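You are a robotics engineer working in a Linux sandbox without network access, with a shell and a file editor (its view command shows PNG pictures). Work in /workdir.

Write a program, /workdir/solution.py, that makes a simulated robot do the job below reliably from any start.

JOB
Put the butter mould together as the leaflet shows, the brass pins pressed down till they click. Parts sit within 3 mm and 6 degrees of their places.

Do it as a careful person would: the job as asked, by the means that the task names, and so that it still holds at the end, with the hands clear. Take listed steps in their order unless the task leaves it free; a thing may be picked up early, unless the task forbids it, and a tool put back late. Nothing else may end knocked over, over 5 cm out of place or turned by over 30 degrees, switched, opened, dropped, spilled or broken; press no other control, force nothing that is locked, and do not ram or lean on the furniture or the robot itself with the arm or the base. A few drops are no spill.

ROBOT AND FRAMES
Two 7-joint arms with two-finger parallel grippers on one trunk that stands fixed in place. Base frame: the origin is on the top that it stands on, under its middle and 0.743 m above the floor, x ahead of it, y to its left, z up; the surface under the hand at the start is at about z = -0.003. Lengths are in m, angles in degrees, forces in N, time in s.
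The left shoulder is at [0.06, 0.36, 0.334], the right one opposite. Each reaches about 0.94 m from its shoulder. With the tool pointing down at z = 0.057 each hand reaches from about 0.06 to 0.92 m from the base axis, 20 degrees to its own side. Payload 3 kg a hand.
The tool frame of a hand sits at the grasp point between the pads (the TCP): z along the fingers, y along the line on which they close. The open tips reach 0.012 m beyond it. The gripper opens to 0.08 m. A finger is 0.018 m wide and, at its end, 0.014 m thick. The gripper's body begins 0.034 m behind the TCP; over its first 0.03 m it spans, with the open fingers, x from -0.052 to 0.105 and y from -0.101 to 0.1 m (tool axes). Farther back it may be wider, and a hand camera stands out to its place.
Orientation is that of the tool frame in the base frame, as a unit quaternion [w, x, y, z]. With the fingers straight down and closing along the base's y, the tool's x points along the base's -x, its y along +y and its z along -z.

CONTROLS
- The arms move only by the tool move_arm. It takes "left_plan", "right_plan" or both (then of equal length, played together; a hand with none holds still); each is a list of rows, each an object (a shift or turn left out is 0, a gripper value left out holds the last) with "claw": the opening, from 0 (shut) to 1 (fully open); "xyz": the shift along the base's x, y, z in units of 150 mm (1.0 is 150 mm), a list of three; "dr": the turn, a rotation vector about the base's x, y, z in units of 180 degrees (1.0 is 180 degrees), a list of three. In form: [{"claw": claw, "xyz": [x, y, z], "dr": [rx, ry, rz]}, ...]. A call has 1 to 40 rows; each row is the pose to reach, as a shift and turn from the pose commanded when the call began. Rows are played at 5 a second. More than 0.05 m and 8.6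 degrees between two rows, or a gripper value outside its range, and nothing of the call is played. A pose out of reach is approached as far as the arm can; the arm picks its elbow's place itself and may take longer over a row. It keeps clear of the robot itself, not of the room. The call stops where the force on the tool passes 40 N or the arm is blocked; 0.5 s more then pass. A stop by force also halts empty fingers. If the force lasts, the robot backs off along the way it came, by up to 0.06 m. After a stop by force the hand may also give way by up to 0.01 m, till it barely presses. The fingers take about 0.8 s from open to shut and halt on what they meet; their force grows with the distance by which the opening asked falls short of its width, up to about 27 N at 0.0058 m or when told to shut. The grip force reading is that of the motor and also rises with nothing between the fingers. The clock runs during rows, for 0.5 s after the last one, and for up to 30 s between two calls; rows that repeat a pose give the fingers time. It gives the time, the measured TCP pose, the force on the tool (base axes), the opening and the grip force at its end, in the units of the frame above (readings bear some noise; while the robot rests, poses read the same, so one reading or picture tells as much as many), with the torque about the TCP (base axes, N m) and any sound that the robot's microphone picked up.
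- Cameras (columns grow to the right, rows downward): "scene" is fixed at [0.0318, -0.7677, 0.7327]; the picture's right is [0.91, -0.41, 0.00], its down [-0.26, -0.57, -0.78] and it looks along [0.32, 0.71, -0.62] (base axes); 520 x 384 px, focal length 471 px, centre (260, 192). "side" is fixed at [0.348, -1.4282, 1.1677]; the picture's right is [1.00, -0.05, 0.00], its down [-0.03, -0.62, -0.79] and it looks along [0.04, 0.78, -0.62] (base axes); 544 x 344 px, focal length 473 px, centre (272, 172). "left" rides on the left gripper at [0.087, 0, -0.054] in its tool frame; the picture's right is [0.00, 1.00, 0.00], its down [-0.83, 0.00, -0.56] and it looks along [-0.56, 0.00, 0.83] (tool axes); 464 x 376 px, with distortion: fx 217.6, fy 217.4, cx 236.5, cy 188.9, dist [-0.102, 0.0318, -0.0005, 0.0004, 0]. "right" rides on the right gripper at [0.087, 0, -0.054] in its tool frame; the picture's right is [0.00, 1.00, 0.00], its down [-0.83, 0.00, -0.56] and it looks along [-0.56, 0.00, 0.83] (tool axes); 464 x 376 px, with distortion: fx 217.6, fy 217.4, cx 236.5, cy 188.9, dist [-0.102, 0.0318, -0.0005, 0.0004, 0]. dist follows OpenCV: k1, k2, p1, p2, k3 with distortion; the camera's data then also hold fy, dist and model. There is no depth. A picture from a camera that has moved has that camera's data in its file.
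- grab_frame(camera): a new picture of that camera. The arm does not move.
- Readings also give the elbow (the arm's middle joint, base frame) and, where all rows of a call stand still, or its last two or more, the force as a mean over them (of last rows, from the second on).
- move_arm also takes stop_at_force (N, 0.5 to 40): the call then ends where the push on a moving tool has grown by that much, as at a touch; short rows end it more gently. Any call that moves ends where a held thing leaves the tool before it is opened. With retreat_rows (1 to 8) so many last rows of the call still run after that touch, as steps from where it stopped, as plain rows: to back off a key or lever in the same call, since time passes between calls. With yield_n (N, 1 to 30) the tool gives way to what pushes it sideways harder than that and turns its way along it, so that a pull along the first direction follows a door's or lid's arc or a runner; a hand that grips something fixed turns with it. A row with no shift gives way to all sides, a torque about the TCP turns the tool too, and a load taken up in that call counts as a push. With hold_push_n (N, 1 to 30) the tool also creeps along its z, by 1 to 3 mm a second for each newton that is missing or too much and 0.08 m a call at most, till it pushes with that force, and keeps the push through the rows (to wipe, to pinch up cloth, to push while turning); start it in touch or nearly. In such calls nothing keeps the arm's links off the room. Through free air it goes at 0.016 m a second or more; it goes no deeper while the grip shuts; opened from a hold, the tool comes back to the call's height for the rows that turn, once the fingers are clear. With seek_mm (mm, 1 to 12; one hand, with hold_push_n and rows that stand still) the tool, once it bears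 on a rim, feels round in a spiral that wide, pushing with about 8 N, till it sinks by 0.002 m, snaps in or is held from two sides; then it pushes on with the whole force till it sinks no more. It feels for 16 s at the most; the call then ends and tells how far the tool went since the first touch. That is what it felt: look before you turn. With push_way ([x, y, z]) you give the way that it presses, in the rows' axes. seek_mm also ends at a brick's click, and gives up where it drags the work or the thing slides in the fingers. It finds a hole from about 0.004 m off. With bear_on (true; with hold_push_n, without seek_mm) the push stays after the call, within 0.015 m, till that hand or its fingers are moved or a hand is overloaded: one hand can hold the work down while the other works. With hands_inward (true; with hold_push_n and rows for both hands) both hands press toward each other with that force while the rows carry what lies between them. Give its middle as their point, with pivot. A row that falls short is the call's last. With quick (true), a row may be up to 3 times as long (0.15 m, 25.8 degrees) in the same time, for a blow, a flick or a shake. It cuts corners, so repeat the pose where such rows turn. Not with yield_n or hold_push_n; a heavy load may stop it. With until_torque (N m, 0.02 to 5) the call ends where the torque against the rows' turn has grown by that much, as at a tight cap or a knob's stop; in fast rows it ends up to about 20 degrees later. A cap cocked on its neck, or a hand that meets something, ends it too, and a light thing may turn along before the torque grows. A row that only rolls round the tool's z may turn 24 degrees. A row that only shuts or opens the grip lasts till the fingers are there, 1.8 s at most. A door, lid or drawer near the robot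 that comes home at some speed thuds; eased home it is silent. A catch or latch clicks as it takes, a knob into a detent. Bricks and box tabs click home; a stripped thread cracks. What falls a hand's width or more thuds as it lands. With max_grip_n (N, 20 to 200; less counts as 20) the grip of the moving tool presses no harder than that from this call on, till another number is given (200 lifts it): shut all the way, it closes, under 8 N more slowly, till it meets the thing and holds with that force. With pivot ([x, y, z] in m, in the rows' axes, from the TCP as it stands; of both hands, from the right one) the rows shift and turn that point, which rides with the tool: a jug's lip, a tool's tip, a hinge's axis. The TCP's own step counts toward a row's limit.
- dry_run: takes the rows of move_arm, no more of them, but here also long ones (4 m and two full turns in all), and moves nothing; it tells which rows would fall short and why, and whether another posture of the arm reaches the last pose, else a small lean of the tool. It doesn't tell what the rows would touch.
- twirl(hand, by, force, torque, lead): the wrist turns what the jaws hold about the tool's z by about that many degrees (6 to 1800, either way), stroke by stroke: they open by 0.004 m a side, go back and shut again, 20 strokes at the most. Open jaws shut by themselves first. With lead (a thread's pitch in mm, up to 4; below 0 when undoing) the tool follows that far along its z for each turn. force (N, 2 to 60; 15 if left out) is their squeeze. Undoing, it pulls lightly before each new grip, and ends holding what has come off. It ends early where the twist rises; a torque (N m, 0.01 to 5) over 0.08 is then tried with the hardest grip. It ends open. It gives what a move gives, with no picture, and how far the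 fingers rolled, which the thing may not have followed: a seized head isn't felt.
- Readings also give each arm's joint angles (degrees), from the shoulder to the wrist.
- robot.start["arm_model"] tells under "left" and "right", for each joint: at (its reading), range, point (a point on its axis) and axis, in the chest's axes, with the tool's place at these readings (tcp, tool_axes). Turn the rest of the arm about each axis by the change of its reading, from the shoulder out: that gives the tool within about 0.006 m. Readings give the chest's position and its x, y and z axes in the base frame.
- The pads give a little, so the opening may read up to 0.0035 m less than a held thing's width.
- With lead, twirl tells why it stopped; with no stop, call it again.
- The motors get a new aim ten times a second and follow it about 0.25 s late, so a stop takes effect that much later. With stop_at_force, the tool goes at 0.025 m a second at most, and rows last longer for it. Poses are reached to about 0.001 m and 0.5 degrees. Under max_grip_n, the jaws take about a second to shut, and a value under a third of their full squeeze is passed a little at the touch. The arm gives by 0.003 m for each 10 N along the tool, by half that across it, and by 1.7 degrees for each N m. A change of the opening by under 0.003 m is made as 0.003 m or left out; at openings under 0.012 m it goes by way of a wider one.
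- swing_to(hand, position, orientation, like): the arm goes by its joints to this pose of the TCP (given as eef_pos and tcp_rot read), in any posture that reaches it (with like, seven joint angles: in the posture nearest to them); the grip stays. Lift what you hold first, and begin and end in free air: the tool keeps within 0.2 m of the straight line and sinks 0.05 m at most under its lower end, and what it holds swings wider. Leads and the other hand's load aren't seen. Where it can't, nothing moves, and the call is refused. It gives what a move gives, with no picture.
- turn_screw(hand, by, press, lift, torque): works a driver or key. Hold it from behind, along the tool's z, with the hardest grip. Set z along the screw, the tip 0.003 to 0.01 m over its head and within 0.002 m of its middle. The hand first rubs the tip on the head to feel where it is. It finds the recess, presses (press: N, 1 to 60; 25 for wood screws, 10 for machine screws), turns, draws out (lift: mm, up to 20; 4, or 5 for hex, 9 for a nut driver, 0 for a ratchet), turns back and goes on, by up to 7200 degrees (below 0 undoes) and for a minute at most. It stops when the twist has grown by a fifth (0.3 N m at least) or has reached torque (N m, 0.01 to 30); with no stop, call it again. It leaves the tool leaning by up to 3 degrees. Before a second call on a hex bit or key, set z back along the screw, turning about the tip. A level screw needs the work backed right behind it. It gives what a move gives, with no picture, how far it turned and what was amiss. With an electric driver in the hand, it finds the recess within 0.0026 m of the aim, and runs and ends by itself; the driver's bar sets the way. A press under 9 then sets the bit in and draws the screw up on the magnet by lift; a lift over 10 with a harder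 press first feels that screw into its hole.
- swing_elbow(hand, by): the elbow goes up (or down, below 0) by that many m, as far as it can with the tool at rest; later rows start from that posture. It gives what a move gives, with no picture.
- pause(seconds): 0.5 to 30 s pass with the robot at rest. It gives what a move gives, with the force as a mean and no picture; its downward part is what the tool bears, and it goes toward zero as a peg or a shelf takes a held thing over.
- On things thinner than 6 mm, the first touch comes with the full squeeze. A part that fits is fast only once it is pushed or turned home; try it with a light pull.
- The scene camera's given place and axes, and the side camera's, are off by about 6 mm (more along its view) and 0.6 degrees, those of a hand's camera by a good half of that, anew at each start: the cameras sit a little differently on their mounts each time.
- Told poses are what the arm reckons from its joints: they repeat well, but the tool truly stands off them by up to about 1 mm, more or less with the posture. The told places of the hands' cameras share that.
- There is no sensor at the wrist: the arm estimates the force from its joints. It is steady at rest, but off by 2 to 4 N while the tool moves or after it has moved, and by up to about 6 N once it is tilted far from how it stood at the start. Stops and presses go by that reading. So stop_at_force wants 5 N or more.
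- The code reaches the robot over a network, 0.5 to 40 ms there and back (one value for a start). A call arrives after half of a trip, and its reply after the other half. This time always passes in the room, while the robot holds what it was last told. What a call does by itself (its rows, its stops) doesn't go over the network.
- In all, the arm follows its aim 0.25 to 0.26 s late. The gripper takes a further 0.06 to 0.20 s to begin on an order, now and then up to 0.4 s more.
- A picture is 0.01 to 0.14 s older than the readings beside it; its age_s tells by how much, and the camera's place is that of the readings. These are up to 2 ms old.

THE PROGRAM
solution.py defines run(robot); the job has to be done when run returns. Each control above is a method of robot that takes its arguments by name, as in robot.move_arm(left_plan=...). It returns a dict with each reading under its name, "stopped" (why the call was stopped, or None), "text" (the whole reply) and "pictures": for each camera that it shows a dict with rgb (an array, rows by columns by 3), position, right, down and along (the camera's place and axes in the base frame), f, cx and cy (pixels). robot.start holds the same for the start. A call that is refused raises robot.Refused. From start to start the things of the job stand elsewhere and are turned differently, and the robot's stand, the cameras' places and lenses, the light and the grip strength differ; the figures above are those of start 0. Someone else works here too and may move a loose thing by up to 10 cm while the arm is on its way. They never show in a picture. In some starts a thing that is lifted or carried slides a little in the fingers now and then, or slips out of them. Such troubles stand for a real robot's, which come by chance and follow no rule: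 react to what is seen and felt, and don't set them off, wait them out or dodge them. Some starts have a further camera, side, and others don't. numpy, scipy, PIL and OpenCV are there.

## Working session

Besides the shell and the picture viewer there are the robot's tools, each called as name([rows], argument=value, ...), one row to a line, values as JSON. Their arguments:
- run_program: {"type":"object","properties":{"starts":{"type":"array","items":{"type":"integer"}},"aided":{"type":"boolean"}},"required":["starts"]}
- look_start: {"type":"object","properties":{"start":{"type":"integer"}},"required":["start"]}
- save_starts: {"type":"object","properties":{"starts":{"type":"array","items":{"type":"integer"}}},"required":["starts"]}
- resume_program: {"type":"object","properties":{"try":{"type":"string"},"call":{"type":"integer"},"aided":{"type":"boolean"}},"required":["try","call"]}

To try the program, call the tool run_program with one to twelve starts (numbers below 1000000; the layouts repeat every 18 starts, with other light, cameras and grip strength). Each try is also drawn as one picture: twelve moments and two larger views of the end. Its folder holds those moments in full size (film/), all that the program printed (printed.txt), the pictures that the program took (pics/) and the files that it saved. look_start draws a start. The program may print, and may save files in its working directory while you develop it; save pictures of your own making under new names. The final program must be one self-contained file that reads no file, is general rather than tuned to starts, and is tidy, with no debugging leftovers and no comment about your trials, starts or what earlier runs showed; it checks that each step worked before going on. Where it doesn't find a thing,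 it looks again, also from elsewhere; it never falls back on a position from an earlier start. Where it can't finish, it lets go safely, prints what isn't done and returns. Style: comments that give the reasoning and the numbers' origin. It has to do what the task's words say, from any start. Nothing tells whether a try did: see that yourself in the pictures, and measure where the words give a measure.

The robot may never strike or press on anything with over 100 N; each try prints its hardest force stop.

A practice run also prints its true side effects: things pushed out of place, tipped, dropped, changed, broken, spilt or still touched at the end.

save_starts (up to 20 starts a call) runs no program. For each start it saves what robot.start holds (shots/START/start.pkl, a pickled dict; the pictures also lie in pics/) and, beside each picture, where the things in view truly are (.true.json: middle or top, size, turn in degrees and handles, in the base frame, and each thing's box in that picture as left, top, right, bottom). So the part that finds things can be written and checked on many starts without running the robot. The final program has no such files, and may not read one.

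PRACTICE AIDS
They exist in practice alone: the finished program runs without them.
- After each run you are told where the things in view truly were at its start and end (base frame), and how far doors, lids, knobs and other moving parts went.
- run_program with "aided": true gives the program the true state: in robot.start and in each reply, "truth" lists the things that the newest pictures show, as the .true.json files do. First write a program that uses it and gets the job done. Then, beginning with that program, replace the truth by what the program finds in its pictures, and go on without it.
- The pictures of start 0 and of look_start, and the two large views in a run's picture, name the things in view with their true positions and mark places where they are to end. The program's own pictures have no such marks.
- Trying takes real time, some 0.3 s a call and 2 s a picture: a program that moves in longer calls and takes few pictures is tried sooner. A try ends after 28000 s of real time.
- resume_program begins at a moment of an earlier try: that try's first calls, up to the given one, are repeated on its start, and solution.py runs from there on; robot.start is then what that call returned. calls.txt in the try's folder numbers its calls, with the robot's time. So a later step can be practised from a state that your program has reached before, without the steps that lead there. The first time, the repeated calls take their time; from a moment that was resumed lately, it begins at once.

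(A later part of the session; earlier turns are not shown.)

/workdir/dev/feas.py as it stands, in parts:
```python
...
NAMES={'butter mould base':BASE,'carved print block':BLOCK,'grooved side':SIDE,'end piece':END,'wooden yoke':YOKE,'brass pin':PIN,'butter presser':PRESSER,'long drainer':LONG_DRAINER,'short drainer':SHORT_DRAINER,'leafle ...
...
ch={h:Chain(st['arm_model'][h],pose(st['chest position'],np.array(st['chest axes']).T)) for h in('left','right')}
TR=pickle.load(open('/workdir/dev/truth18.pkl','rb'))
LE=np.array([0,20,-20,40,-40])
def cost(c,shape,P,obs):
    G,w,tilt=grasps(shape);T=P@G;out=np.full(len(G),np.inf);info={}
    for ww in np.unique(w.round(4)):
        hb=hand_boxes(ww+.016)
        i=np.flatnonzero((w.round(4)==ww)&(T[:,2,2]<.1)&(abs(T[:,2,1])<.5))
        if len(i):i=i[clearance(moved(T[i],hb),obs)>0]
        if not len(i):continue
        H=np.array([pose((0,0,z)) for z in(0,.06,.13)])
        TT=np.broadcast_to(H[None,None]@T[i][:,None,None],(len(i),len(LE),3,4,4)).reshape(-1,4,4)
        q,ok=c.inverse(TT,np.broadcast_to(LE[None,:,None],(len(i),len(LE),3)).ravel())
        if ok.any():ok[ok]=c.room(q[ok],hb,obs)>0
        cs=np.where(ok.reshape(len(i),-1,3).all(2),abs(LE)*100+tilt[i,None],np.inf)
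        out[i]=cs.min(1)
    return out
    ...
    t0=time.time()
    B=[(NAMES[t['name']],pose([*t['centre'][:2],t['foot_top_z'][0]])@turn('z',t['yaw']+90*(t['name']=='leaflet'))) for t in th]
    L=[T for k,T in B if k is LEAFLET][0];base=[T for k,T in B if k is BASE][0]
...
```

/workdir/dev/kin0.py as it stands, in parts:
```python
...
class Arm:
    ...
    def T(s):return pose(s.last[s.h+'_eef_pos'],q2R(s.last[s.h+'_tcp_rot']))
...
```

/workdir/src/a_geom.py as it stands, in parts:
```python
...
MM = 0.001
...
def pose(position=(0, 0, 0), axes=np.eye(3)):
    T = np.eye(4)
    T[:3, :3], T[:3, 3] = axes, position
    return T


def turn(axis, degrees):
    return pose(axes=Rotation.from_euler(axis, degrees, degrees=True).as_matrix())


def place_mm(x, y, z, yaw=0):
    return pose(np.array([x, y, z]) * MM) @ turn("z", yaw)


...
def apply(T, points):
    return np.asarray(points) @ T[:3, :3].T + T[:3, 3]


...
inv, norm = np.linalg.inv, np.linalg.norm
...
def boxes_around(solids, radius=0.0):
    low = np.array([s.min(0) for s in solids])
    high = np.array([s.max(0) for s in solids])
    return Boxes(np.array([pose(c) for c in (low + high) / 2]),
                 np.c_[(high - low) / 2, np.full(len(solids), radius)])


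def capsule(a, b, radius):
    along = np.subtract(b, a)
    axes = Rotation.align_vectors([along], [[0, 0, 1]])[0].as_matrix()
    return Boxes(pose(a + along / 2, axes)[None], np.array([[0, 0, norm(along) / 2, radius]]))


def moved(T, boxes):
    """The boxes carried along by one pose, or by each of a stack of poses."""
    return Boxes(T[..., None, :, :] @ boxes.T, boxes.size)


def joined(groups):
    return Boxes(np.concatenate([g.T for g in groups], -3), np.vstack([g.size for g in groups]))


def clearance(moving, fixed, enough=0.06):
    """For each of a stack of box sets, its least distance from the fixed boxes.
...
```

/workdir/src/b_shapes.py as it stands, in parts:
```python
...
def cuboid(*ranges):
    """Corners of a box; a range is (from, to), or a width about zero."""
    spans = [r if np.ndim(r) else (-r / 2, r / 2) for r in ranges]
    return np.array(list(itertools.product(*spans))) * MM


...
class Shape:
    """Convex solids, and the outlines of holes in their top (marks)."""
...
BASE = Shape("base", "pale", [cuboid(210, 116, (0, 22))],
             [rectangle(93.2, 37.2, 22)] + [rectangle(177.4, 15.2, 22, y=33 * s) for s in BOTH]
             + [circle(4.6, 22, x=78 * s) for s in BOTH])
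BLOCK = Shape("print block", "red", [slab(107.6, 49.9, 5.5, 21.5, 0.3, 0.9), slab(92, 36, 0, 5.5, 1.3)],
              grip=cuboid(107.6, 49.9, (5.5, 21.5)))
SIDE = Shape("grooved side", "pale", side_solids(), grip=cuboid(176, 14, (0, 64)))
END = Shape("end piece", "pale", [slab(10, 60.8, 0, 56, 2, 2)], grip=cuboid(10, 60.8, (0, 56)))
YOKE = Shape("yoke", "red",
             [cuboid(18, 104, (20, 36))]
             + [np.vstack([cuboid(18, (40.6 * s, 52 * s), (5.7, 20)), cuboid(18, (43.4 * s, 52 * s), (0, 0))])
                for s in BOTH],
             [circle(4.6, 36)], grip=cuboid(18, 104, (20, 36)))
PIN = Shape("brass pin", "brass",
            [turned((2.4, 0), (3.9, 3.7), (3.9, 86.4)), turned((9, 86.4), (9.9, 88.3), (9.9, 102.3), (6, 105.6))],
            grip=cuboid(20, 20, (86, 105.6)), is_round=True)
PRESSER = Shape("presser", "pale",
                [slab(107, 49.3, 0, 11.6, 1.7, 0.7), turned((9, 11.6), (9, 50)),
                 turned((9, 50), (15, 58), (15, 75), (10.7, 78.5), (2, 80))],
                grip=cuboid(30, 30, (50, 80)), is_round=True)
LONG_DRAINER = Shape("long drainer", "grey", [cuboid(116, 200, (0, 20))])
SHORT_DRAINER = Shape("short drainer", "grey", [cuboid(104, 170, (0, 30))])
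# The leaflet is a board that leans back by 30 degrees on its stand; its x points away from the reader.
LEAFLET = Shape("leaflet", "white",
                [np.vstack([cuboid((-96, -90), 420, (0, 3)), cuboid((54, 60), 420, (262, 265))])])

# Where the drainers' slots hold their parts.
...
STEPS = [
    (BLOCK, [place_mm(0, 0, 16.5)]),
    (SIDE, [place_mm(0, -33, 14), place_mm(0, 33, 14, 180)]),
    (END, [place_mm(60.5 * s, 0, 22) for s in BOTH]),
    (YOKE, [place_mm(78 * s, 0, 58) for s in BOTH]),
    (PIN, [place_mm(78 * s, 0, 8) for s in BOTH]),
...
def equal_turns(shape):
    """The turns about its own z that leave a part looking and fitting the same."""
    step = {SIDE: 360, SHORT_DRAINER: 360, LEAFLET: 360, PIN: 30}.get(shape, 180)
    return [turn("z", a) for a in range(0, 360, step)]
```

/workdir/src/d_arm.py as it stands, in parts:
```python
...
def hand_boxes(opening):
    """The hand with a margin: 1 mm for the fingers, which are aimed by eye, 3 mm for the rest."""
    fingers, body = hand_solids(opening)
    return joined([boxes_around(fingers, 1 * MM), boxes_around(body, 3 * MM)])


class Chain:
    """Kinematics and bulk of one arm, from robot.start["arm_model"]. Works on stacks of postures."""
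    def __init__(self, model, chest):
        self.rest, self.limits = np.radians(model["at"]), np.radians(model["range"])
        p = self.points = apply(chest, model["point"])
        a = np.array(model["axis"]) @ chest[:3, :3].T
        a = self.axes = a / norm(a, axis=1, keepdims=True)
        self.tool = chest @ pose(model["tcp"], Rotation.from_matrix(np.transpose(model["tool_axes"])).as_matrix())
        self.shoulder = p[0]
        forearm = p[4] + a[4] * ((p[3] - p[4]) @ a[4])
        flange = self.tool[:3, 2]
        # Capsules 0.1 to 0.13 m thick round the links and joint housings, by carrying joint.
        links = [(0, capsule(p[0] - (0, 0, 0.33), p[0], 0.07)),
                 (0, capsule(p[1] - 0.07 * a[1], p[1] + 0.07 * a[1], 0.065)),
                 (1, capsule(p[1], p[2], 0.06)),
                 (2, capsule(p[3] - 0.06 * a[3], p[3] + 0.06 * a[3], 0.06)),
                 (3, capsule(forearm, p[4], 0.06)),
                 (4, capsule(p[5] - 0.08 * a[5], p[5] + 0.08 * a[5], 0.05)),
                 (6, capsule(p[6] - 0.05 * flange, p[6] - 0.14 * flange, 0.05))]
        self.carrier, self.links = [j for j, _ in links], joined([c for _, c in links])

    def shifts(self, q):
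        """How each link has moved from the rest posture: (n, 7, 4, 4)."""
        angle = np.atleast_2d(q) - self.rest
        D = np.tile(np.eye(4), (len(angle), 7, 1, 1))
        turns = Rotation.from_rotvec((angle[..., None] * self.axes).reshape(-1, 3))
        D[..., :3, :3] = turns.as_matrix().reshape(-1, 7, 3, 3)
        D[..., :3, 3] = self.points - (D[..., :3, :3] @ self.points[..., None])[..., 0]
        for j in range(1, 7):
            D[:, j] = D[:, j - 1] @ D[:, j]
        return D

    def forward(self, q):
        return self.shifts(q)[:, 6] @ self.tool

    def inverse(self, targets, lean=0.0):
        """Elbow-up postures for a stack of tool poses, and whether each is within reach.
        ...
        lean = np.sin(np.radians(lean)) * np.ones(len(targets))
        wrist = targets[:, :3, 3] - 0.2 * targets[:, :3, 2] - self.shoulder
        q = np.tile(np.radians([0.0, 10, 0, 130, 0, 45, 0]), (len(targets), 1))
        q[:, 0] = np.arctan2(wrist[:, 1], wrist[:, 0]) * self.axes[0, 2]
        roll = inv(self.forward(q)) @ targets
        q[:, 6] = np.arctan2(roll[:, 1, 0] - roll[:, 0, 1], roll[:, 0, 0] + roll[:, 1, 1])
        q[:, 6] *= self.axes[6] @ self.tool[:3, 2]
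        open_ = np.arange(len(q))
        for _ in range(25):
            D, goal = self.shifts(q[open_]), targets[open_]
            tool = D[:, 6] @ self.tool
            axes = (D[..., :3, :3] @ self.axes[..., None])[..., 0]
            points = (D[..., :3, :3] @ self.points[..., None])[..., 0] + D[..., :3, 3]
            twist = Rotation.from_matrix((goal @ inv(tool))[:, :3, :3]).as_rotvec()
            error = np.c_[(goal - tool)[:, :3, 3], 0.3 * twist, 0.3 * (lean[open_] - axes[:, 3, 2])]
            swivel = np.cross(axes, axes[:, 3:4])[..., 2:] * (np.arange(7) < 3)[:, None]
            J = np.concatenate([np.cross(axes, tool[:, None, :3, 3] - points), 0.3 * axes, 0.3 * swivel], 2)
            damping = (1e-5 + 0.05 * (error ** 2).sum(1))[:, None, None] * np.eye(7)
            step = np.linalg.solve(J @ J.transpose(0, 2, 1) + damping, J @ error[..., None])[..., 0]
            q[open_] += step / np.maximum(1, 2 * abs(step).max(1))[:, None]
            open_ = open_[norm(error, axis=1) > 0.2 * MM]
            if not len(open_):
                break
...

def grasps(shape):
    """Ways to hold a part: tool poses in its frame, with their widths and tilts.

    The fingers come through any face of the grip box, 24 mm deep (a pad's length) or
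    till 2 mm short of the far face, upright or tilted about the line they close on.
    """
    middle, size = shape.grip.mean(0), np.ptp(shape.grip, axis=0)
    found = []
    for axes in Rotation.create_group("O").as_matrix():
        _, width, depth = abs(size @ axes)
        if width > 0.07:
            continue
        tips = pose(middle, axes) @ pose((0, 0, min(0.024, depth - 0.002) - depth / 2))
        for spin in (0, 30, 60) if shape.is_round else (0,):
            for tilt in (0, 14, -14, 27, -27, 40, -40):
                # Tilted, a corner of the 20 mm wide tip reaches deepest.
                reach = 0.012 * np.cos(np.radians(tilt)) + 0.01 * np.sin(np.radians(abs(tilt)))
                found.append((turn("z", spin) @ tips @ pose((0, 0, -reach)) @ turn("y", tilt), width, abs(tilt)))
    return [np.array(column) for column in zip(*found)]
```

```bash
cd /workdir; cat > dev/feas2.py <<'E'
src=open('/workdir/dev/feas.py').read()
exec(src[:src.index('def cost')])
LE=np.array([0,20,-20,40,-40,60,-60])
def why(c,shape,P,obs):
    G,w,tilt=grasps(shape);sel=np.flatnonzero((G[:,2,2]<-.7));G=G[sel];T=P@G
    order=np.lexsort((G[:,2,0].round(3),G[:,:2,1].sum(1).round(3)));T=T[order];hb=hand_boxes(w[sel[0]]+.016)
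    hc=clearance(moved(T,hb),obs)>0
    H=np.array([pose((0,0,z)) for z in(0,.06,.13)]);n=len(T)
    TT=np.broadcast_to(H[None,None]@T[:,None,None],(n,len(LE),3,4,4)).reshape(-1,4,4)
    q,ok=c.inverse(TT,np.broadcast_to(LE[None,:,None],(n,len(LE),3)).ravel())
    conv=norm((c.forward(q)-TT)[:,:3,3],axis=1)<.001
    rm=(c.room(q,hb,obs)>0).reshape(n,-1,3).all(2);ok=ok.reshape(n,-1,3).all(2);conv=conv.reshape(n,-1,3).all(2)
    lim=np.minimum(q-c.limits[:,0],c.limits[:,1]-q).reshape(n,-1,3,7).min(2).argmin(2)+1
    s=''
    for i in range(n):
        g=ok[i]&rm[i]
        s+='h' if not hc[i] else '#+=~'[abs(LE[g]).min()//20] if g.any() else 'c' if ok[i].any() else str(lim[i][conv[i]][0]) if conv[i].any() else '.'
    return s[:7]+'|'+s[7:]
for s in map(int,sys.argv[1:]):
    th=TR[s];print('==',s)
    B=[(NAMES[t['name']],pose([*t['centre'][:2],t['foot_top_z'][0]])@turn('z',t['yaw']+90*(t['name']=='leaflet'))) for t in th]
    L=[T for k,T in B if k is LEAFLET][0];base=[T for k,T in B if k is BASE][0]
    room=[moved(L,boxes_around([cuboid(3000,3000,(-100,0)),cuboid((130,500),3000,(0,2000)),cuboid(3000,(770,1200),(0,2000))])),boxes_around([cuboid(110,110,(0,60)),cuboid((-110,70),56,(60,115))],.005),capsule(np.array([0,0,.11]),(-.12,0,.9),.03)]
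    for shape,seats in STEPS[:4]:
        obs=joined(room+[moved(T,k.boxes) for k,T in B])
        for h,c in ch.items():
            print(f'{shape.name:13s}',h[0],'pick',*[why(c,shape,T,obs) for k,T in B if k is shape],' place',*['/'.join(why(c,shape,base@seat@E,joined([obs,moved(base@seat,shape.boxes)])) for E in equal_turns(shape)) for seat in seats])
        B=[b for b in B if b[0] is not shape]+[(shape,base@seat) for seat in seats]
E
OMP_NUM_THREADS=1 python -W ignore dev/feas2.py 1 2 3 23 6 25 8 10 12 13 15 16 17
```

```text
== 1
print block   l pick h......|h......  place h######|hc+####/hc+####|h######
print block   r pick h######|h=+####  place h##c466|h64c###/h64c###|h##c466
grooved side  l pick hh####h|hh7##ch hh####h|hh7##ch  place hh####h|hh+###h hh+###h|hh####h
grooved side  r pick hh####h|hh###ch hh####h|hh###ch  place hh#c46h|hh4c##h hh4c##h|hh#c44h
end piece     l pick hhhhhhh|hhhhhhhhhhhhhhhhhhhhh hhhhhhh|hhhhhhhhhhhhhhhhhhhhh  place hhh#h#h|#h#h+hhhhh+h#h#h#h#hh/hhh+h#h|#h#h#hhhhh#h#h#h#h+hh hhh#h#h|#h#h#hhhhh#h#h#h#h#hh/hhh#h#h|#h#h#hhhhh#h#h#h#h#hh
end piece     r pick hhhhhhh|hhhhhhhhhhhhhhhhhhhhh hhhhhhh|hhhhhhhhhhhhhhhhhhhhh  place hhh#h#h|#h#h#hhhhh~h+h#h#h#hh/hhh~h+h|#h#h#hhhhh#h#h#h#h#hh hhh4h4h|4h4h4hhhhh7h7h4h4h4hh/hhh7h7h|4h4h4hhhhh4h4h4h4h4hh
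yoke          l pick .......|....... hhhhhhh|hhhhhhh  place ######c|c######/c######|######c #######|=######/=######|#######
yoke          r pick #######|==+#### hhhhhhh|hhhhhhh  place #######|=~c####/=~c####|####### 444444c|c774444/c774444|444444c
== 2
print block   l pick hhhhhhh|hhhhhhh  place hc+##cc|hc#####/hc#####|hc+##cc
print block   r pick hhhhhhh|hhhhhhh  place h~###cc|hc###~6/hc###~6|h~###cc
grooved side  l pick hh####h|hh=##ch hh####h|hh###ch  place hh+###h|hh####h hh####h|hh+##ch
grooved side  r pick hh####h|hh###ch hh####h|hh###ch  place hh+###h|hh##+#h hh####h|hh###ch
end piece     l pick hhhhhhh|hhhhhhhhhhhhhhhhhhhhh hhhhhhh|hhhhhhhhhhhhhhhhhhhhh  place hhh+h#h|#h#h#hhhhh#h#h#h#h+hh/hhh#h#h|#h#h+hhhhh+h#h#h#h#hh hhh#hhh|hhhhhhhhhhhhhhhhhh#hh/hhhhhhh|hhhh#hhhhh#hhhhhhhhhh
end piece     r pick hhhhhhh|hhhhhhhhhhhhhhhhhhhhh hhhhhhh|hhhhhhhhhhhhhhhhhhhhh  place hhh~h+h|#h#h#hhhhh#h#h#h#h#hh/hhh#h#h|#h#h#hhhhh~h+h#h#h#hh hhh+hhh|hhhhhhhhhhhhhhhhhh#hh/hhhhhhh|hhhh#hhhhh+hhhhhhhhhh
yoke          l pick .......|....... hhhh=+#|h+=hhhh  place =######|######=/######=|=###### hhhhhhh|hhhhhhh/hhhhhhh|hhhhhhh
yoke          r pick #######|++++### hhhh##6|h#+hhhh  place =~c####|#######/#######|=~c#### hhhhhhh|hhhhhhh/hhhhhhh|hhhhhhh
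== 3
print block   l pick h+####c|h######  place h#+4764|h644+##/h644+##|h#+4764
print block   r pick hc+###c|h######  place h######|h++=###/h++=###|h######
grooved side  l pick hh##c6h|hhc###h hh#+46h|hh4+##h  place hhc444h|hh44c#h hh4c##h|hh#c74h
grooved side  r pick hh....h|hh....h hh..##h|hh#...h  place hh####h|hh+++#h hh=+##h|hh####h
end piece     l pick hhhhhhh|hhhhhhhhhhhhhhhhhhhhh hhhhhhh|hhhhhhhhhhhhhhhhhhhhh  place hhh7hch|#h#h#hhhhh#h#h#h+hchh/hhh#h#h|#h+hchhhhh7hch#h#h#hh hhh4h4h|4h4hchhhhhch4h4h4h4hh/hhhch4h|4h4h4hhhhh4h4h4h4hchh
end piece     r pick hhhhhhh|hhhhhhhhhhhhhhhhhhhhh hhhhhhh|hhhhhhhhhhhhhhhhhhhhh  place hhh#h#h|#h#h#hhhhh#h#h#h#h#hh/hhh#h#h|#h#h#hhhhh#h#h#h#h#hh hhh#h#h|#h#h#hhhhh#h#h#h#h#hh/hhh#h#h|#h#h#hhhhh#h#h#h#h#hh
yoke          l pick c+#####|####### ~c+####|#######  place 77+####|#######/#######|77+#### 444444#|#444444/#444444|444444#
yoke          r pick c77####|####cc# 6#####+|+####+6  place ~######|#######/#######|~###### ~######|#######/#######|~######
== 23
print block   l pick h+++##h|h#####h  place h##c466|h64c###/h64c###|h##c466
print block   r pick hc+###h|h###+ch  place h######|h######/h######|h######
grooved side  l pick hh##++h|hh+###h hh##+~h|hh###ch  place hh#+46h|hh4+##h hh4c##h|hh#c46h
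grooved side  r pick hh....h|hh....h hh....h|hh....h  place hh####h|hh####h hh####h|hh####h
end piece     l pick hhhhhhh|hhhhhhhhhhhhhhhhhhhhh hhhhhhh|hhhhhhhhhhhhhhhhhhhhh  place hhh=h+h|#h#h#hhhhh#h#h#h#h#hh/hhh#h#h|#h#h#hhhhh=h+h#h#h#hh hhhch7h|4h4h4hhhhh4h4h4h4hchh/hhh4h4h|4h4hchhhhhch7h4h4h4hh
end piece     r pick hhhhhhh|hhhhhhhhhhhhhhhhhhhhh hhhhhhh|hhhhhhhhhhhhhhhhhhhhh  place hhh#h#h|#h#h#hhhhh#h#h#h+h+hh/hhh#h#h|#h+h+hhhhh#h#h#h#h#hh hhh#h#h|#h#h#hhhhh#h#h#h#h+hh/hhh#h#h|#h#h+hhhhh#h#h#h#h#hh
yoke          l pick #######|++++### c######|#######  place ==+####|#######/#######|==+#### +774444|444444#/444444#|+774444
yoke          r pick ###+++#|#++#### 7c#####|#######  place ######.|.###++#/.###++#|######. #######|#####+#/#####+#|#######
== 6
print block   l pick h+####h|h####+.  place h######|hc#####/hc#####|h######
print block   r pick h4444#h|h#44444  place h+444..|h.444+#/h.444+#|h+444..
grooved side  l pick hh####h|hh####h hh####h|hh###ch  place hh####h|hh####h hh####h|hh####h
grooved side  r pick hh####h|hh####h hh####h|hh###ch  place hh444.h|hh444ch hh444#h|hh4444h
end piece     l pick hhhhhhh|hhhhhhhhhhhhhhhhhhhhh hhhhhhh|hhhhhhhhhhhhhhhhhhhhh  place hhh#h#h|#h+h+hhhhh#h#h#h#h#hh/hhh#h#h|#h#h#hhhhh#h#h#h+h+hh hhh#h#h|#h#h+hhhhh#h#h#h#h#hh/hhh#h#h|#h#h#hhhhh#h#h#h#h+hh
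end piece     r pick hhhhhhh|hhhhhhhhhhhhhhhhhhhhh hhhhhhh|hhhhhhhhhhhhhhhhhhhhh  place hhh4h4h|4hch#hhhhh+hch4h4h4hh/hhh+hch|4h4h4hhhhh4h4h4hch#hh hhh.h.h|4h4h4hhhhh4h4h4h.h.hh/hhh4h4h|4h.h.hhhhh.h.h4h4h4hh
yoke          l pick hhhhhh#|=+hhhhh .......|.......  place ####++#|#######/#######|####++# ######~|~######/~######|######~
yoke          r pick hhhhhh#|#+hhhhh ####++#|#+#####  place 444cc##|+=cc444/+=cc444|444cc## ...4444|4444.../4444...|...4444
== 25
print block   l pick h==~hhh|hhhhh##  place h######|hccc###/hccc###|h######
print block   r pick h###hhh|hhhhh##  place h#44464|h6444##/h6444##|h#44464
grooved side  l pick hhhhhhh|hhhhhhh hh####h|hh+=##h  place hh####h|hhc###h hh~c##h|hh####h
grooved side  r pick hhhhhhh|hhhhhhh hh#446h|hh44##h  place hhc444h|hh44c#h hh444+h|hh444.h
end piece     l pick hhhhhhh|hhhhhhhhhhhhhhhhhhhhh hhhhhhh|hhhhhhhhhhhhhhhhhhhhh  place hhh#h#h|#h#h#hhhhh#h#h#h#h#hh/hhh#h#h|#h#h#hhhhh#h#h#h#h#hh hhh#h#h|#h#h#hhhhh#h#h#h#h#hh/hhh#h#h|#h#h#hhhhh#h#h#h#h#hh
end piece     r pick hhhhhhh|hhhhhhhhhhhhhhhhhhhhh hhhhhhh|hhhhhhhhhhhhhhhhhhhhh  place hhh#hch|ch4h4hhhhh7h7hchch#hh/hhh7h7h|chch#hhhhh#hchch4h4hh hhh4h4h|4h4h.hhhhh.h4h4h4h4hh/hhh.h4h|4h4h4hhhhh4h4h4h4h.hh
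yoke          l pick hh.....|.....hh .......|.......  place #######|+######/+######|####### ..#####|#####../#####..|..#####
yoke          r pick hhc=~##|##~=chh #######|=++####  place ###cccc|77cc###/77cc###|###cccc 4444...|...4444/...4444|4444...
== 8
print block   l pick h..###+|hh##...  place hcc####|h######/h######|hcc####
print block   r pick h#cc444|hh7cc##  place h64c###|h##c466/h##c466|h64c###
grooved side  l pick hh####h|hhh###h hh####h|hh7###h  place hh+###h|hh####h hh####h|hhc###h
grooved side  r pick hh####h|hhh###h hh####h|hh=###h  place hh4c##h|hh#c46h hh#c46h|hh4c##h
end piece     l pick hhhhhhh|hhhhhhhhhhhhhhhhhhhhh hhhhhhh|hhhhhhhhhhhhhhhhhhhhh  place hhh#h#h|#h#h#hhhhh#h#h#h#h#hh/hhh#h#h|#h#h#hhhhh#h#h#h#h#hh hhh#h#h|#h#h#hhhhh#h#h#h#h#hh/hhh#h#h|#h#h#hhhhh#h#h#h#h#hh
end piece     r pick hhhhhhh|hhhhhhhhhhhhhhhhhhhhh hhhhhhh|hhhhhhhhhhhhhhhhhhhhh  place hhh7h4h|4h4h4hhhhh4h4h4h4h4hh/hhh4h4h|4h4h4hhhhh7h4h4h4h4hh hhhch+h|#h#h#hhhhh#h#h#h#h#hh/hhh#h#h|#h#h#hhhhhch+h#h#h#hh
yoke          l pick hhhhhh.|.hhhhhh .......|.......  place #######|#######/#######|####### #+#####|#####+#/#####+#|#+#####
yoke          r pick hhhhhh#|#hhhhhh #######|=+#####  place 7744444|4444444/4444444|7744444 ~c+####|#######/#######|~c+####
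== 10
print block   l pick h+++##h|h######  place h4444c#|hc44444/hc44444|h4444c#
print block   r pick hc####h|h###+c6  place hc#####|h######/h######|hc#####
grooved side  l pick hh#+hhh|hhh##ch hh#+46h|hh4+#ch  place hh4444h|hh444.h hh4444h|hh444ch
grooved side  r pick hh..hhh|hhh...h hh####h|hh###ch  place hh####h|hh####h hh####h|hh####h
end piece     l pick hhhhhhh|hhhhhhhhhhhhhhhhhhhhh hhhhhhh|hhhhhhhhhhhhhhhhhhhhh  place hhh.h.h|4h4h4hhhhh4h4h4h.h.hh/hhh4h4h|4h.h.hhhhh.h.h4h4h4hh hhh4h4h|4hch#hhhhh+hch7h4h4hh/hhh+hch|7h4h4hhhhh4h4h4hch#hh
end piece     r pick hhhhhhh|hhhhhhhhhhhhhhhhhhhhh hhhhhhh|hhhhhhhhhhhhhhhhhhhhh  place hhh#h#h|#h#h=hhhhh#h#h#h#h#hh/hhh#h#h|#h#h#hhhhh#h#h#h#h=hh hhh#h#h|#h+h+hhhhh#h#h#h#h#hh/hhh#h#h|#h#h#hhhhh#h#h#h+h+hh
yoke          l pick +######|####c++ hhhhhhh|hhhhhhh  place ...444+|+444.../+444...|...444+ 4444c##|#+c7444/#+c7444|4444c##
yoke          r pick +++####|####### hhhhhhh|hhhhhhh  place #####+6|6+#####/6+#####|#####+6 ####++#|#######/#######|####++#
== 12
print block   l pick h+++cch|hhhhh#h  place hhhhhhh|hhhhhhh/hhhhhhh|hhhhhhh
print block   r pick h6##cch|hhhhh6h  place hhhhhhh|hhhhhhh/hhhhhhh|hhhhhhh
grooved side  l pick hh4cc#h|hhhh4ch hh####h|hh~###h  place hh####h|hh+###h hh7###h|hh####h
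grooved side  r pick hh#+##h|hhhh##h hh####h|hh####h  place hh###=h|hh####h hh####h|hh####h
end piece     l pick hhhhhhh|hhhhhhhhhhhhhhhhhhhhh hhhhhhh|hhhhhhhhhhhhhhhhhhhhh  place hhh+h+h|chchchhhhh+h+h+h+h+hh/hhh+h+h|+h+h+hhhhh+h+hchchchh hhh#h#h|#h+h#hhhhh#h+h#h#h#hh/hhh#h+h|#h#h#hhhhh#h#h#h+h#hh
end piece     r pick hhhhhhh|hhhhhhhhhhhhhhhhhhhhh hhhhhhh|hhhhhhhhhhhhhhhhhhhhh  place hhh#h#h|#h#h#hhhhh=h+h#h#h#hh/hhh=h+h|#h#h#hhhhh#h#h#h#h#hh hhh#h#h|#h#h#hhhhh+h=h#h#h#hh/hhh+h=h|#h#h#hhhhh#h#h#h#h#hh
yoke          l pick .......|....... .......|.......  place hhhhhhh|hhhhhhh/hhhhhhh|hhhhhhh #####+~|~+#####/~+#####|#####+~
yoke          r pick #######|~+##### ##+####|###++##  place hhhhhhh|hhhhhhh/hhhhhhh|hhhhhhh #######|++++###/++++###|#######
== 13
print block   l pick h######|h###+#+  place h##c444|h44c###/h44c###|h##c444
print block   r pick h++####|h######  place h######|h+#####/h+#####|h######
grooved side  l pick hh##+hh|hh+##ch hh###7h|hh###ch  place hh#+c4h|hhc+##h hh44c#h|hhc444h
grooved side  r pick hh..#hh|hh#...h hh####h|hh###ch  place hh####h|hh####h hh####h|hh####h
end piece     l pick hhhhhhh|hhhhhhhhhhhhhhhhhhhhh hhhhhhh|hhhhhhhhhhhhhhhhhhhhh  place hhh+h+h|+h#hchhhhhch#h#h#h#hh/hhhch#h|#h#h#hhhhh+h+h+h#hchh hhh#hch|7h4h4hhhhh4h4h4hch#hh/hhh4h4h|4hch#hhhhh#hch7h4h4hh
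end piece     r pick hhhhhhh|hhhhhhhhhhhhhhhhhhhhh hhhhhhh|hhhhhhhhhhhhhhhhhhhhh  place hhh#h#h|#h#h#hhhhh#h#h#h+h+hh/hhh#h#h|#h+h+hhhhh#h#h#h#h#hh hhh+h#h|#h#h#hhhhh#h#h#h+h+hh/hhh#h#h|#h+h+hhhhh+h#h#h#h#hh
yoke          l pick ######c|hhhh### #######|ccc####  place ++=+###|#######/#######|++=+### ##44444|44444##/44444##|##44444
yoke          r pick ######c|hhhh### ###4466|6644###  place #######|####++#/####++#|####### 6######|#####+6/#####+6|6######
== 15
print block   l pick h...#+#|hh#....  place h####cc|hh#####/hh#####|h####cc
print block   r pick hc4444c|hh744c#  place h6+##cc|hh##+66/hh##+66|h6+##cc
grooved side  l pick hh####h|hh###hh hh####h|hh####h  place hh###ch|hh####h hhh###h|hh###ch
grooved side  r pick hh####h|hh###hh hh####h|hh+###h  place hh###ch|hh###ch hhh#c6h|hhc##ch
end piece     l pick hhhhhhh|hhhhhhhhhhhhhhhhhhhhh hhhhhhh|hhhhhhhhhhhhhhhhhhhhh  place hhh#h#h|#h#h#hhhhh#h#h#h+h+hh/hhh#h#h|#h+h+hhhhh#h#h#h#h#hh hhhhhhh|hhhhhhhhhhhhhhhhhhhhh/hhhhhhh|hhhhhhhhhhhhhhhhhhhhh
end piece     r pick hhhhhhh|hhhhhhhhhhhhhhhhhhhhh hhhhhhh|hhhhhhhhhhhhhhhhhhhhh  place hhh=h=h|chchchhhhhchchch#h#hh/hhhchch|ch#h#hhhhh=h=hchchchh hhhhhhh|hhhhhhhhhhhhhhhhhhhhh/hhhhhhh|hhhhhhhhhhhhhhhhhhhhh
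yoke          l pick .......|....... .......|.......  place ######.|.####+#/.####+#|######. hhhhhhh|hhhhhhh/hhhhhhh|hhhhhhh
yoke          r pick 664####|####466 ##c4444|7444c##  place +=cc44c|c44cc##/c44cc##|+=cc44c hhhhhhh|hhhhhhh/hhhhhhh|hhhhhhh
== 16
print block   l pick hh#++##|h######  place h44444#|h774444/h774444|h44444#
print block   r pick hh#####|h##++++  place h####+6|h+#####/h+#####|h####+6
grooved side  l pick hh#+46h|hh4+#ch hh#c76h|hh4c#ch  place hh444ch|hh7444h hh4444h|hh4444h
grooved side  r pick hh....h|hh....h hh..##h|hh#...h  place hh###+h|hh####h hh####h|hh####h
end piece     l pick hhhhhhh|hhhhhhhhhhhhhhhhhhhhh hhhhhhh|hhhhhhhhhhhhhhhhhhhhh  place hhhch4h|4h4h.hhhhh.h4h4h4hchh/hhh.h4h|4h4hchhhhhch4h4h4h.hh hhh#hch|4h4h4hhhhh4h4h4hch#hh/hhh4h4h|4hch#hhhhh#hch4h4h4hh
end piece     r pick hhhhhhh|hhhhhhhhhhhhhhhhhhhhh hhhhhhh|hhhhhhhhhhhhhhhhhhhhh  place hhh#h#h|#h#h#hhhhhch#h#h#h#hh/hhhch#h|#h#h#hhhhh#h#h#h#h#hh hhh#h#h|#h#h#hhhhhch#h#h#h#hh/hhhch#h|#h#h#hhhhh#h#h#h#h#hh
yoke          l pick 6##+###|###c##6 #######|~######  place #c44..4|4..44c#/4..44c#|#c44..4 ##c4444|4444c##/4444c##|##c4444
yoke          r pick c++####|####### ##cccc#|c77cc##  place #######|cc#####/cc#####|####### #######|cc#####/cc#####|#######
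== 17
print block   l pick h###+66|h6+####  place h644c##|h#c4466/h#c4466|h644c##
print block   r pick h######|h+++###  place h==~###|h######/h######|h==~###
grooved side  l pick hhhhhhh|hhhhhhh hh#444h|hh44##h  place hh44c#h|hhc444h hh444.h|hh444#h
grooved side  r pick hhhhhhh|hhhhhhh hh....h|hh....h  place hh~c##h|hh####h hh####h|hh=+##h
end piece     l pick hhhhhhh|hhhhhhhhhhhhhhhhhhhhh hhhhhhh|hhhhhhhhhhhhhhhhhhhhh  place hhh4h4h|4h4h4hhhhh4h4h4h4h4hh/hhh4h4h|4h4h4hhhhh4h4h4h4h4hh hhh#h+h|chchchhhhh7h7hch+h#hh/hhh7h7h|ch+h#hhhhh#h+hchchchh
end piece     r pick hhhhhhh|hhhhhhhhhhhhhhhhhhhhh hhhhhhh|hhhhhhhhhhhhhhhhhhhhh  place hhh#h#h|#h#h#hhhhh#h#h#h#h#hh/hhh#h#h|#h#h#hhhhh#h#h#h#h#hh hhh#h#h|#h#h#hhhhh#h#h#h#h#hh/hhh#h#h|#h#h#hhhhh#h#h#h#h#hh
yoke          l pick #######|c+##### hhhhhhh|hhhhhhh  place 4444444|4444444/4444444|4444444 ###cc##|777c###/777c###|###cc##
yoke          r pick ####c66|66c#### hhhhhhh|hhhhhhh  place #######|=######/=######|####### #######|+######/+######|#######
```

```bash
cd /workdir; python - <<'E'
import re
p='src/d_arm.py';s=open(p).read()
s=s.replace('''        angle = np.atleast_2d(q) - self.rest
        D = np.tile(np.eye(4), (len(angle), 7, 1, 1))
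        turns = Rotation.from_rotvec((angle[..., None] * self.axes).reshape(-1, 3))
        D[..., :3, :3] = turns.as_matrix().reshape(-1, 7, 3, 3)
        D[..., :3, 3] = self.points - (D[..., :3, :3] @ self.points[..., None])[..., 0]
''','''        angle = (np.atleast_2d(q) - self.rest)[..., None, None]
        D = np.eye(4) + np.sin(angle) * self.twists + (1 - np.cos(angle)) * (self.twists @ self.twists)
''')
s=s.replace('''        self.shoulder = p[0]
''','''        self.shoulder = p[0]
        self.twists = np.zeros((7, 4, 4))
        self.twists[:, :3, :3], self.twists[:, :3, 3] = np.cross(np.eye(3), a[:, None]), np.cross(p, a)
''')
s=s.replace('''            twist = Rotation.from_matrix((goal @ inv(tool))[:, :3, :3]).as_rotvec()
''','''            twist = np.cross(tool[:, :3, :3], goal[:, :3, :3], axis=1).sum(2) / 2
''')
s=s.replace("for _ in range(25):","for _ in range(16):")
s=s[:s.index('def grasps')]+'''def grasps(shape):
    """Ways to hold a part: tool poses in its frame, with their widths and a cost.

    The fingers come through any face of the grip box, 24 mm deep (a pad's length) or
    till 2 mm short of the far face. Best is upright and in the middle; where that
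    leaves no room, the hand shifts along the part or tilts about the line it closes on.
    """
    middle, size = shape.grip.mean(0), np.ptp(shape.grip, axis=0)
    found = []
    for axes in Rotation.create_group("O").as_matrix():
        length, width, height = abs(size @ axes)
        if width > 0.07:
            continue
        shifts = (0,) if length < 0.05 else np.linspace(-1, 1, 3 if length < 0.1 else 5) * (length / 2 - 0.02)
        depths = [min(0.024, height - 0.002)] + [0.016] * (height > 0.05)
        for spin, shift, depth, tilt in itertools.product((0, 30, 60) if shape.is_round else (0,), shifts, depths,
                                                          (0, 14, -14, 27, -27, 40, -40, 55, -55)):
            # Tilted, a corner of the 20 mm wide tip reaches deepest.
            reach = 0.012 * np.cos(np.radians(tilt)) + 0.01 * np.sin(np.radians(abs(tilt)))
            tool = pose(middle, axes) @ pose((shift, 0, depth - reach - height / 2)) @ turn("y", tilt)
            found.append((turn("z", spin) @ tool, width, abs(tilt) / 20 + abs(shift) / 0.02 + (depth < depths[0])))
    return [np.array(column) for column in zip(*found)]


'''
s=s.replace("[0.016] * (height > 0.05)","([0.016] if height > 0.05 else [])")
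open(p,'w').write(s)
p='src/b_shapes.py';s=open(p).read()
s=s.replace('''                [np.vstack([cuboid((-96, -90), 420, (0, 3)), cuboid((54, 60), 420, (262, 265))])])
''','''                [apply(LEANING, cuboid((0, 4), 420, (0, 302)))])
LEAFLET.boxes = moved(LEANING, boxes_around([cuboid((0, 150), 420, (0, 302))], 3 * MM))
''').replace('''LEAFLET = Shape("leaflet", "white",
                [''','''LEANING = place_mm(-96, 0, 3) @ turn("y", 30)
LEAFLET = Shape("leaflet", "white", [''')
open(p,'w').write(s)
E
cat > dev/feas.py <<'E'
import pickle,time,sys,functools
exec(''.join(open('/workdir/src/'+f).read() for f in('a_geom.py','b_shapes.py','d_arm.py')))
grasps=functools.cache(grasps)
np.set_printoptions(suppress=True,linewidth=220)
NAMES={'butter mould base':BASE,'carved print block':BLOCK,'grooved side':SIDE,'end piece':END,'wooden yoke':YOKE,'brass pin':PIN,'butter presser':PRESSER,'long drainer':LONG_DRAINER,'short drainer':SHORT_DRAINER,'leaflet':LEAFLET}
st=pickle.load(open('/workdir/shots/0/start.pkl','rb'))
ch={h:Chain(st['arm_model'][h],pose(st['chest position'],np.array(st['chest axes']).T)) for h in('left','right')}
TR=pickle.load(open('/workdir/dev/truth18.pkl','rb'))
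LE=np.array([0,25,-25])
def cost(c,shape,P,obs):
    G,w,gc=grasps(shape);T=P@G;out=np.full(len(G),np.inf)
    for ww in np.unique(w.round(4)):
        hb=hand_boxes(ww+.016)
        i=np.flatnonzero((w.round(4)==ww)&(T[:,2,2]<.1)&(abs(T[:,2,1])<.5))
        if len(i):i=i[clearance(moved(T[i],hb),obs,.001)>0]
        if not len(i):continue
        H=np.array([pose((0,0,z)) for z in(0,.06,.13)])
        TT=np.broadcast_to(H[None,None]@T[i][:,None,None],(len(i),len(LE),3,4,4)).reshape(-1,4,4)
        q,ok=c.inverse(TT,np.broadcast_to(LE[None,:,None],(len(i),len(LE),3)).ravel())
        if ok.any():ok[ok]=c.room(q[ok],hb,obs)>0
        out[i]=np.where(ok.reshape(len(i),-1,3).all(2),abs(LE)/20,np.inf).min(1)
    return out
for s,th in list(TR.items())[int(sys.argv[1])::2]:
    t0=time.time()
    B=[(NAMES[t['name']],pose([*t['centre'][:2],t['foot_top_z'][0]])@turn('z',t['yaw']+90*(t['name']=='leaflet')),False) for t in th]
    L=[T for k,T,_ in B if k is LEAFLET][0];base=[T for k,T,_ in B if k is BASE][0]
    room=[moved(L,boxes_around([cuboid(3000,3000,(-100,0)),cuboid((130,500),3000,(0,2000)),cuboid(3000,(770,1200),(0,2000))])),boxes_around([cuboid(110,110,(0,60)),cuboid((-110,70),56,(60,115))],.005),capsule(np.array([0,0,.11]),(-.12,0,.9),.03)]
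    line=f'{s:2d} '
    for shape,seats in STEPS:
        gc=grasps(shape)[2];seats=list(seats)
        while seats:
            obs=joined(room+[moved(T,k.boxes) for k,T,_ in B]);C=[]
            pl={(h,j):np.min([cost(c,shape,base@seat@E,joined([obs,moved(base@seat,shape.boxes)])) for E in equal_turns(shape)[::2 if shape is PIN else 1]],0) for h,c in ch.items() for j,seat in enumerate(seats)}
            pk={(h,i):cost(c,shape,T,obs) for h,c in ch.items() for i,(k,T,d) in enumerate(B) if k is shape and not d}
            for (h,i),a in pk.items():
                for (g,j),b in pl.items():
                    if h==g:C.append(((a+b+gc).min(),h[0],i,j))
                    C.append(((a+gc).min()+(b+gc).min()+10,'HO',i,j))
                    C.append((100+min((a+gc).min(),100),'noplace',i,j));C.append((100+min((b+gc).min(),100),'nopick',i,j))
            x,n,i,j=min(C);B.pop(i);B.append((shape,base@seats.pop(j),True));line+=f' {shape.name[-4:]}:{n+"%.1f"%(x%10):9s}'
    print(line,round(time.time()-t0),flush=True)
E
export OMP_NUM_THREADS=1; python -W ignore dev/feas.py 0 > /tmp/f0 & python -W ignore dev/feas.py 1 > /tmp/f1; wait; cat /tmp/f0 /tmp/f1 | sort -n
```

```text
 0  lock:l0.0      side:l0.0      side:r0.7      iece:l0.0      iece:r0.0      yoke:l0.0      yoke:r0.0       pin:l0.0       pin:l0.0      sser:l0.0      24
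 1  lock:r0.7      side:l0.0      side:l0.0      iece:r0.0      iece:HO0.0     yoke:r0.0      yoke:l2.2       pin:r0.0       pin:l1.4      sser:l0.0      22
 2  lock:l2.2      side:l0.0      side:l0.0      iece:r0.0      iece:r0.0      yoke:l0.0      yoke:r0.0       pin:l0.0       pin:l0.0      sser:l0.0      25
 3  lock:r0.0      side:r0.7      side:l5.2      iece:l0.0      iece:HO0.0     yoke:l0.0      yoke:r0.7       pin:l0.0       pin:l1.4      sser:r0.0      21
 4  lock:l0.0      side:l0.0      side:l0.7      iece:l0.0      iece:l0.0      yoke:l0.0      yoke:r0.0       pin:l0.0       pin:l0.7      sser:l0.0      23
 6  lock:l0.0      side:l0.0      side:l0.0      iece:r1.4      iece:l3.1      yoke:l0.0      yoke:r3.0       pin:r0.7       pin:l1.4      sser:l0.0      19
 8  lock:l0.0      side:l0.0      side:l0.0      iece:r0.0      iece:HO0.0     yoke:l0.0      yoke:r0.0       pin:r0.0       pin:l1.4      sser:l0.0      19
 9  lock:l0.0      side:l0.0      side:l0.0      iece:l0.0      iece:l0.0      yoke:r0.7      yoke:r2.0       pin:l0.0       pin:l0.0      sser:l0.0      21
10  lock:r0.0      side:r0.0      side:l3.0      iece:l1.4      iece:l3.0      yoke:r0.0      yoke:r0.0       pin:l1.4       pin:l1.4      sser:r0.0      18
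11  lock:l0.0      side:l0.0      side:l0.0      iece:l0.5      iece:l1.2      yoke:r1.4      yoke:r3.0       pin:l0.0       pin:l0.0      sser:r1.4      21
12  lock:noplace0.0 side:l0.0      side:r0.7      iece:r0.0      iece:r0.0      yoke:r0.0      yoke:r0.0       pin:r0.0       pin:r0.0      sser:l0.0      22
13  lock:r0.0      side:r0.0      side:r0.7      iece:l0.0      iece:l1.9      yoke:l0.0      yoke:r0.7       pin:l0.0       pin:l1.4      sser:r0.0      21
14  lock:l0.0      side:l0.0      side:l0.0      iece:l0.7      iece:l1.2      yoke:r1.4      yoke:r3.6       pin:l0.0       pin:l0.7      sser:r1.4      19
15  lock:l0.7      side:l0.0      side:l0.0      iece:l0.0      iece:l0.0      yoke:r0.0      yoke:r1.4       pin:l0.0       pin:l0.0      sser:r0.0      22
16  lock:r0.0      side:r0.7      side:l4.7      iece:l1.9      iece:nopick0.0 yoke:r0.0      yoke:l1.4       pin:l1.4       pin:l1.4      sser:r0.0      19
17  lock:r0.0      side:l1.4      side:HO2.0     iece:l1.2      iece:HO0.7     yoke:r0.0      yoke:r0.0       pin:l0.7       pin:l1.4      sser:r0.0      19
23  lock:r0.0      side:l0.7      side:l0.7      iece:l0.0      iece:HO0.0     yoke:l0.0      yoke:r0.0       pin:l0.0       pin:l1.4      sser:r0.0      20
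25  lock:l0.0      side:l0.0      side:l2.6      iece:l1.9      iece:HO0.7     yoke:r0.7      yoke:r3.0       pin:r0.7       pin:l1.4      sser:l0.7      18
```

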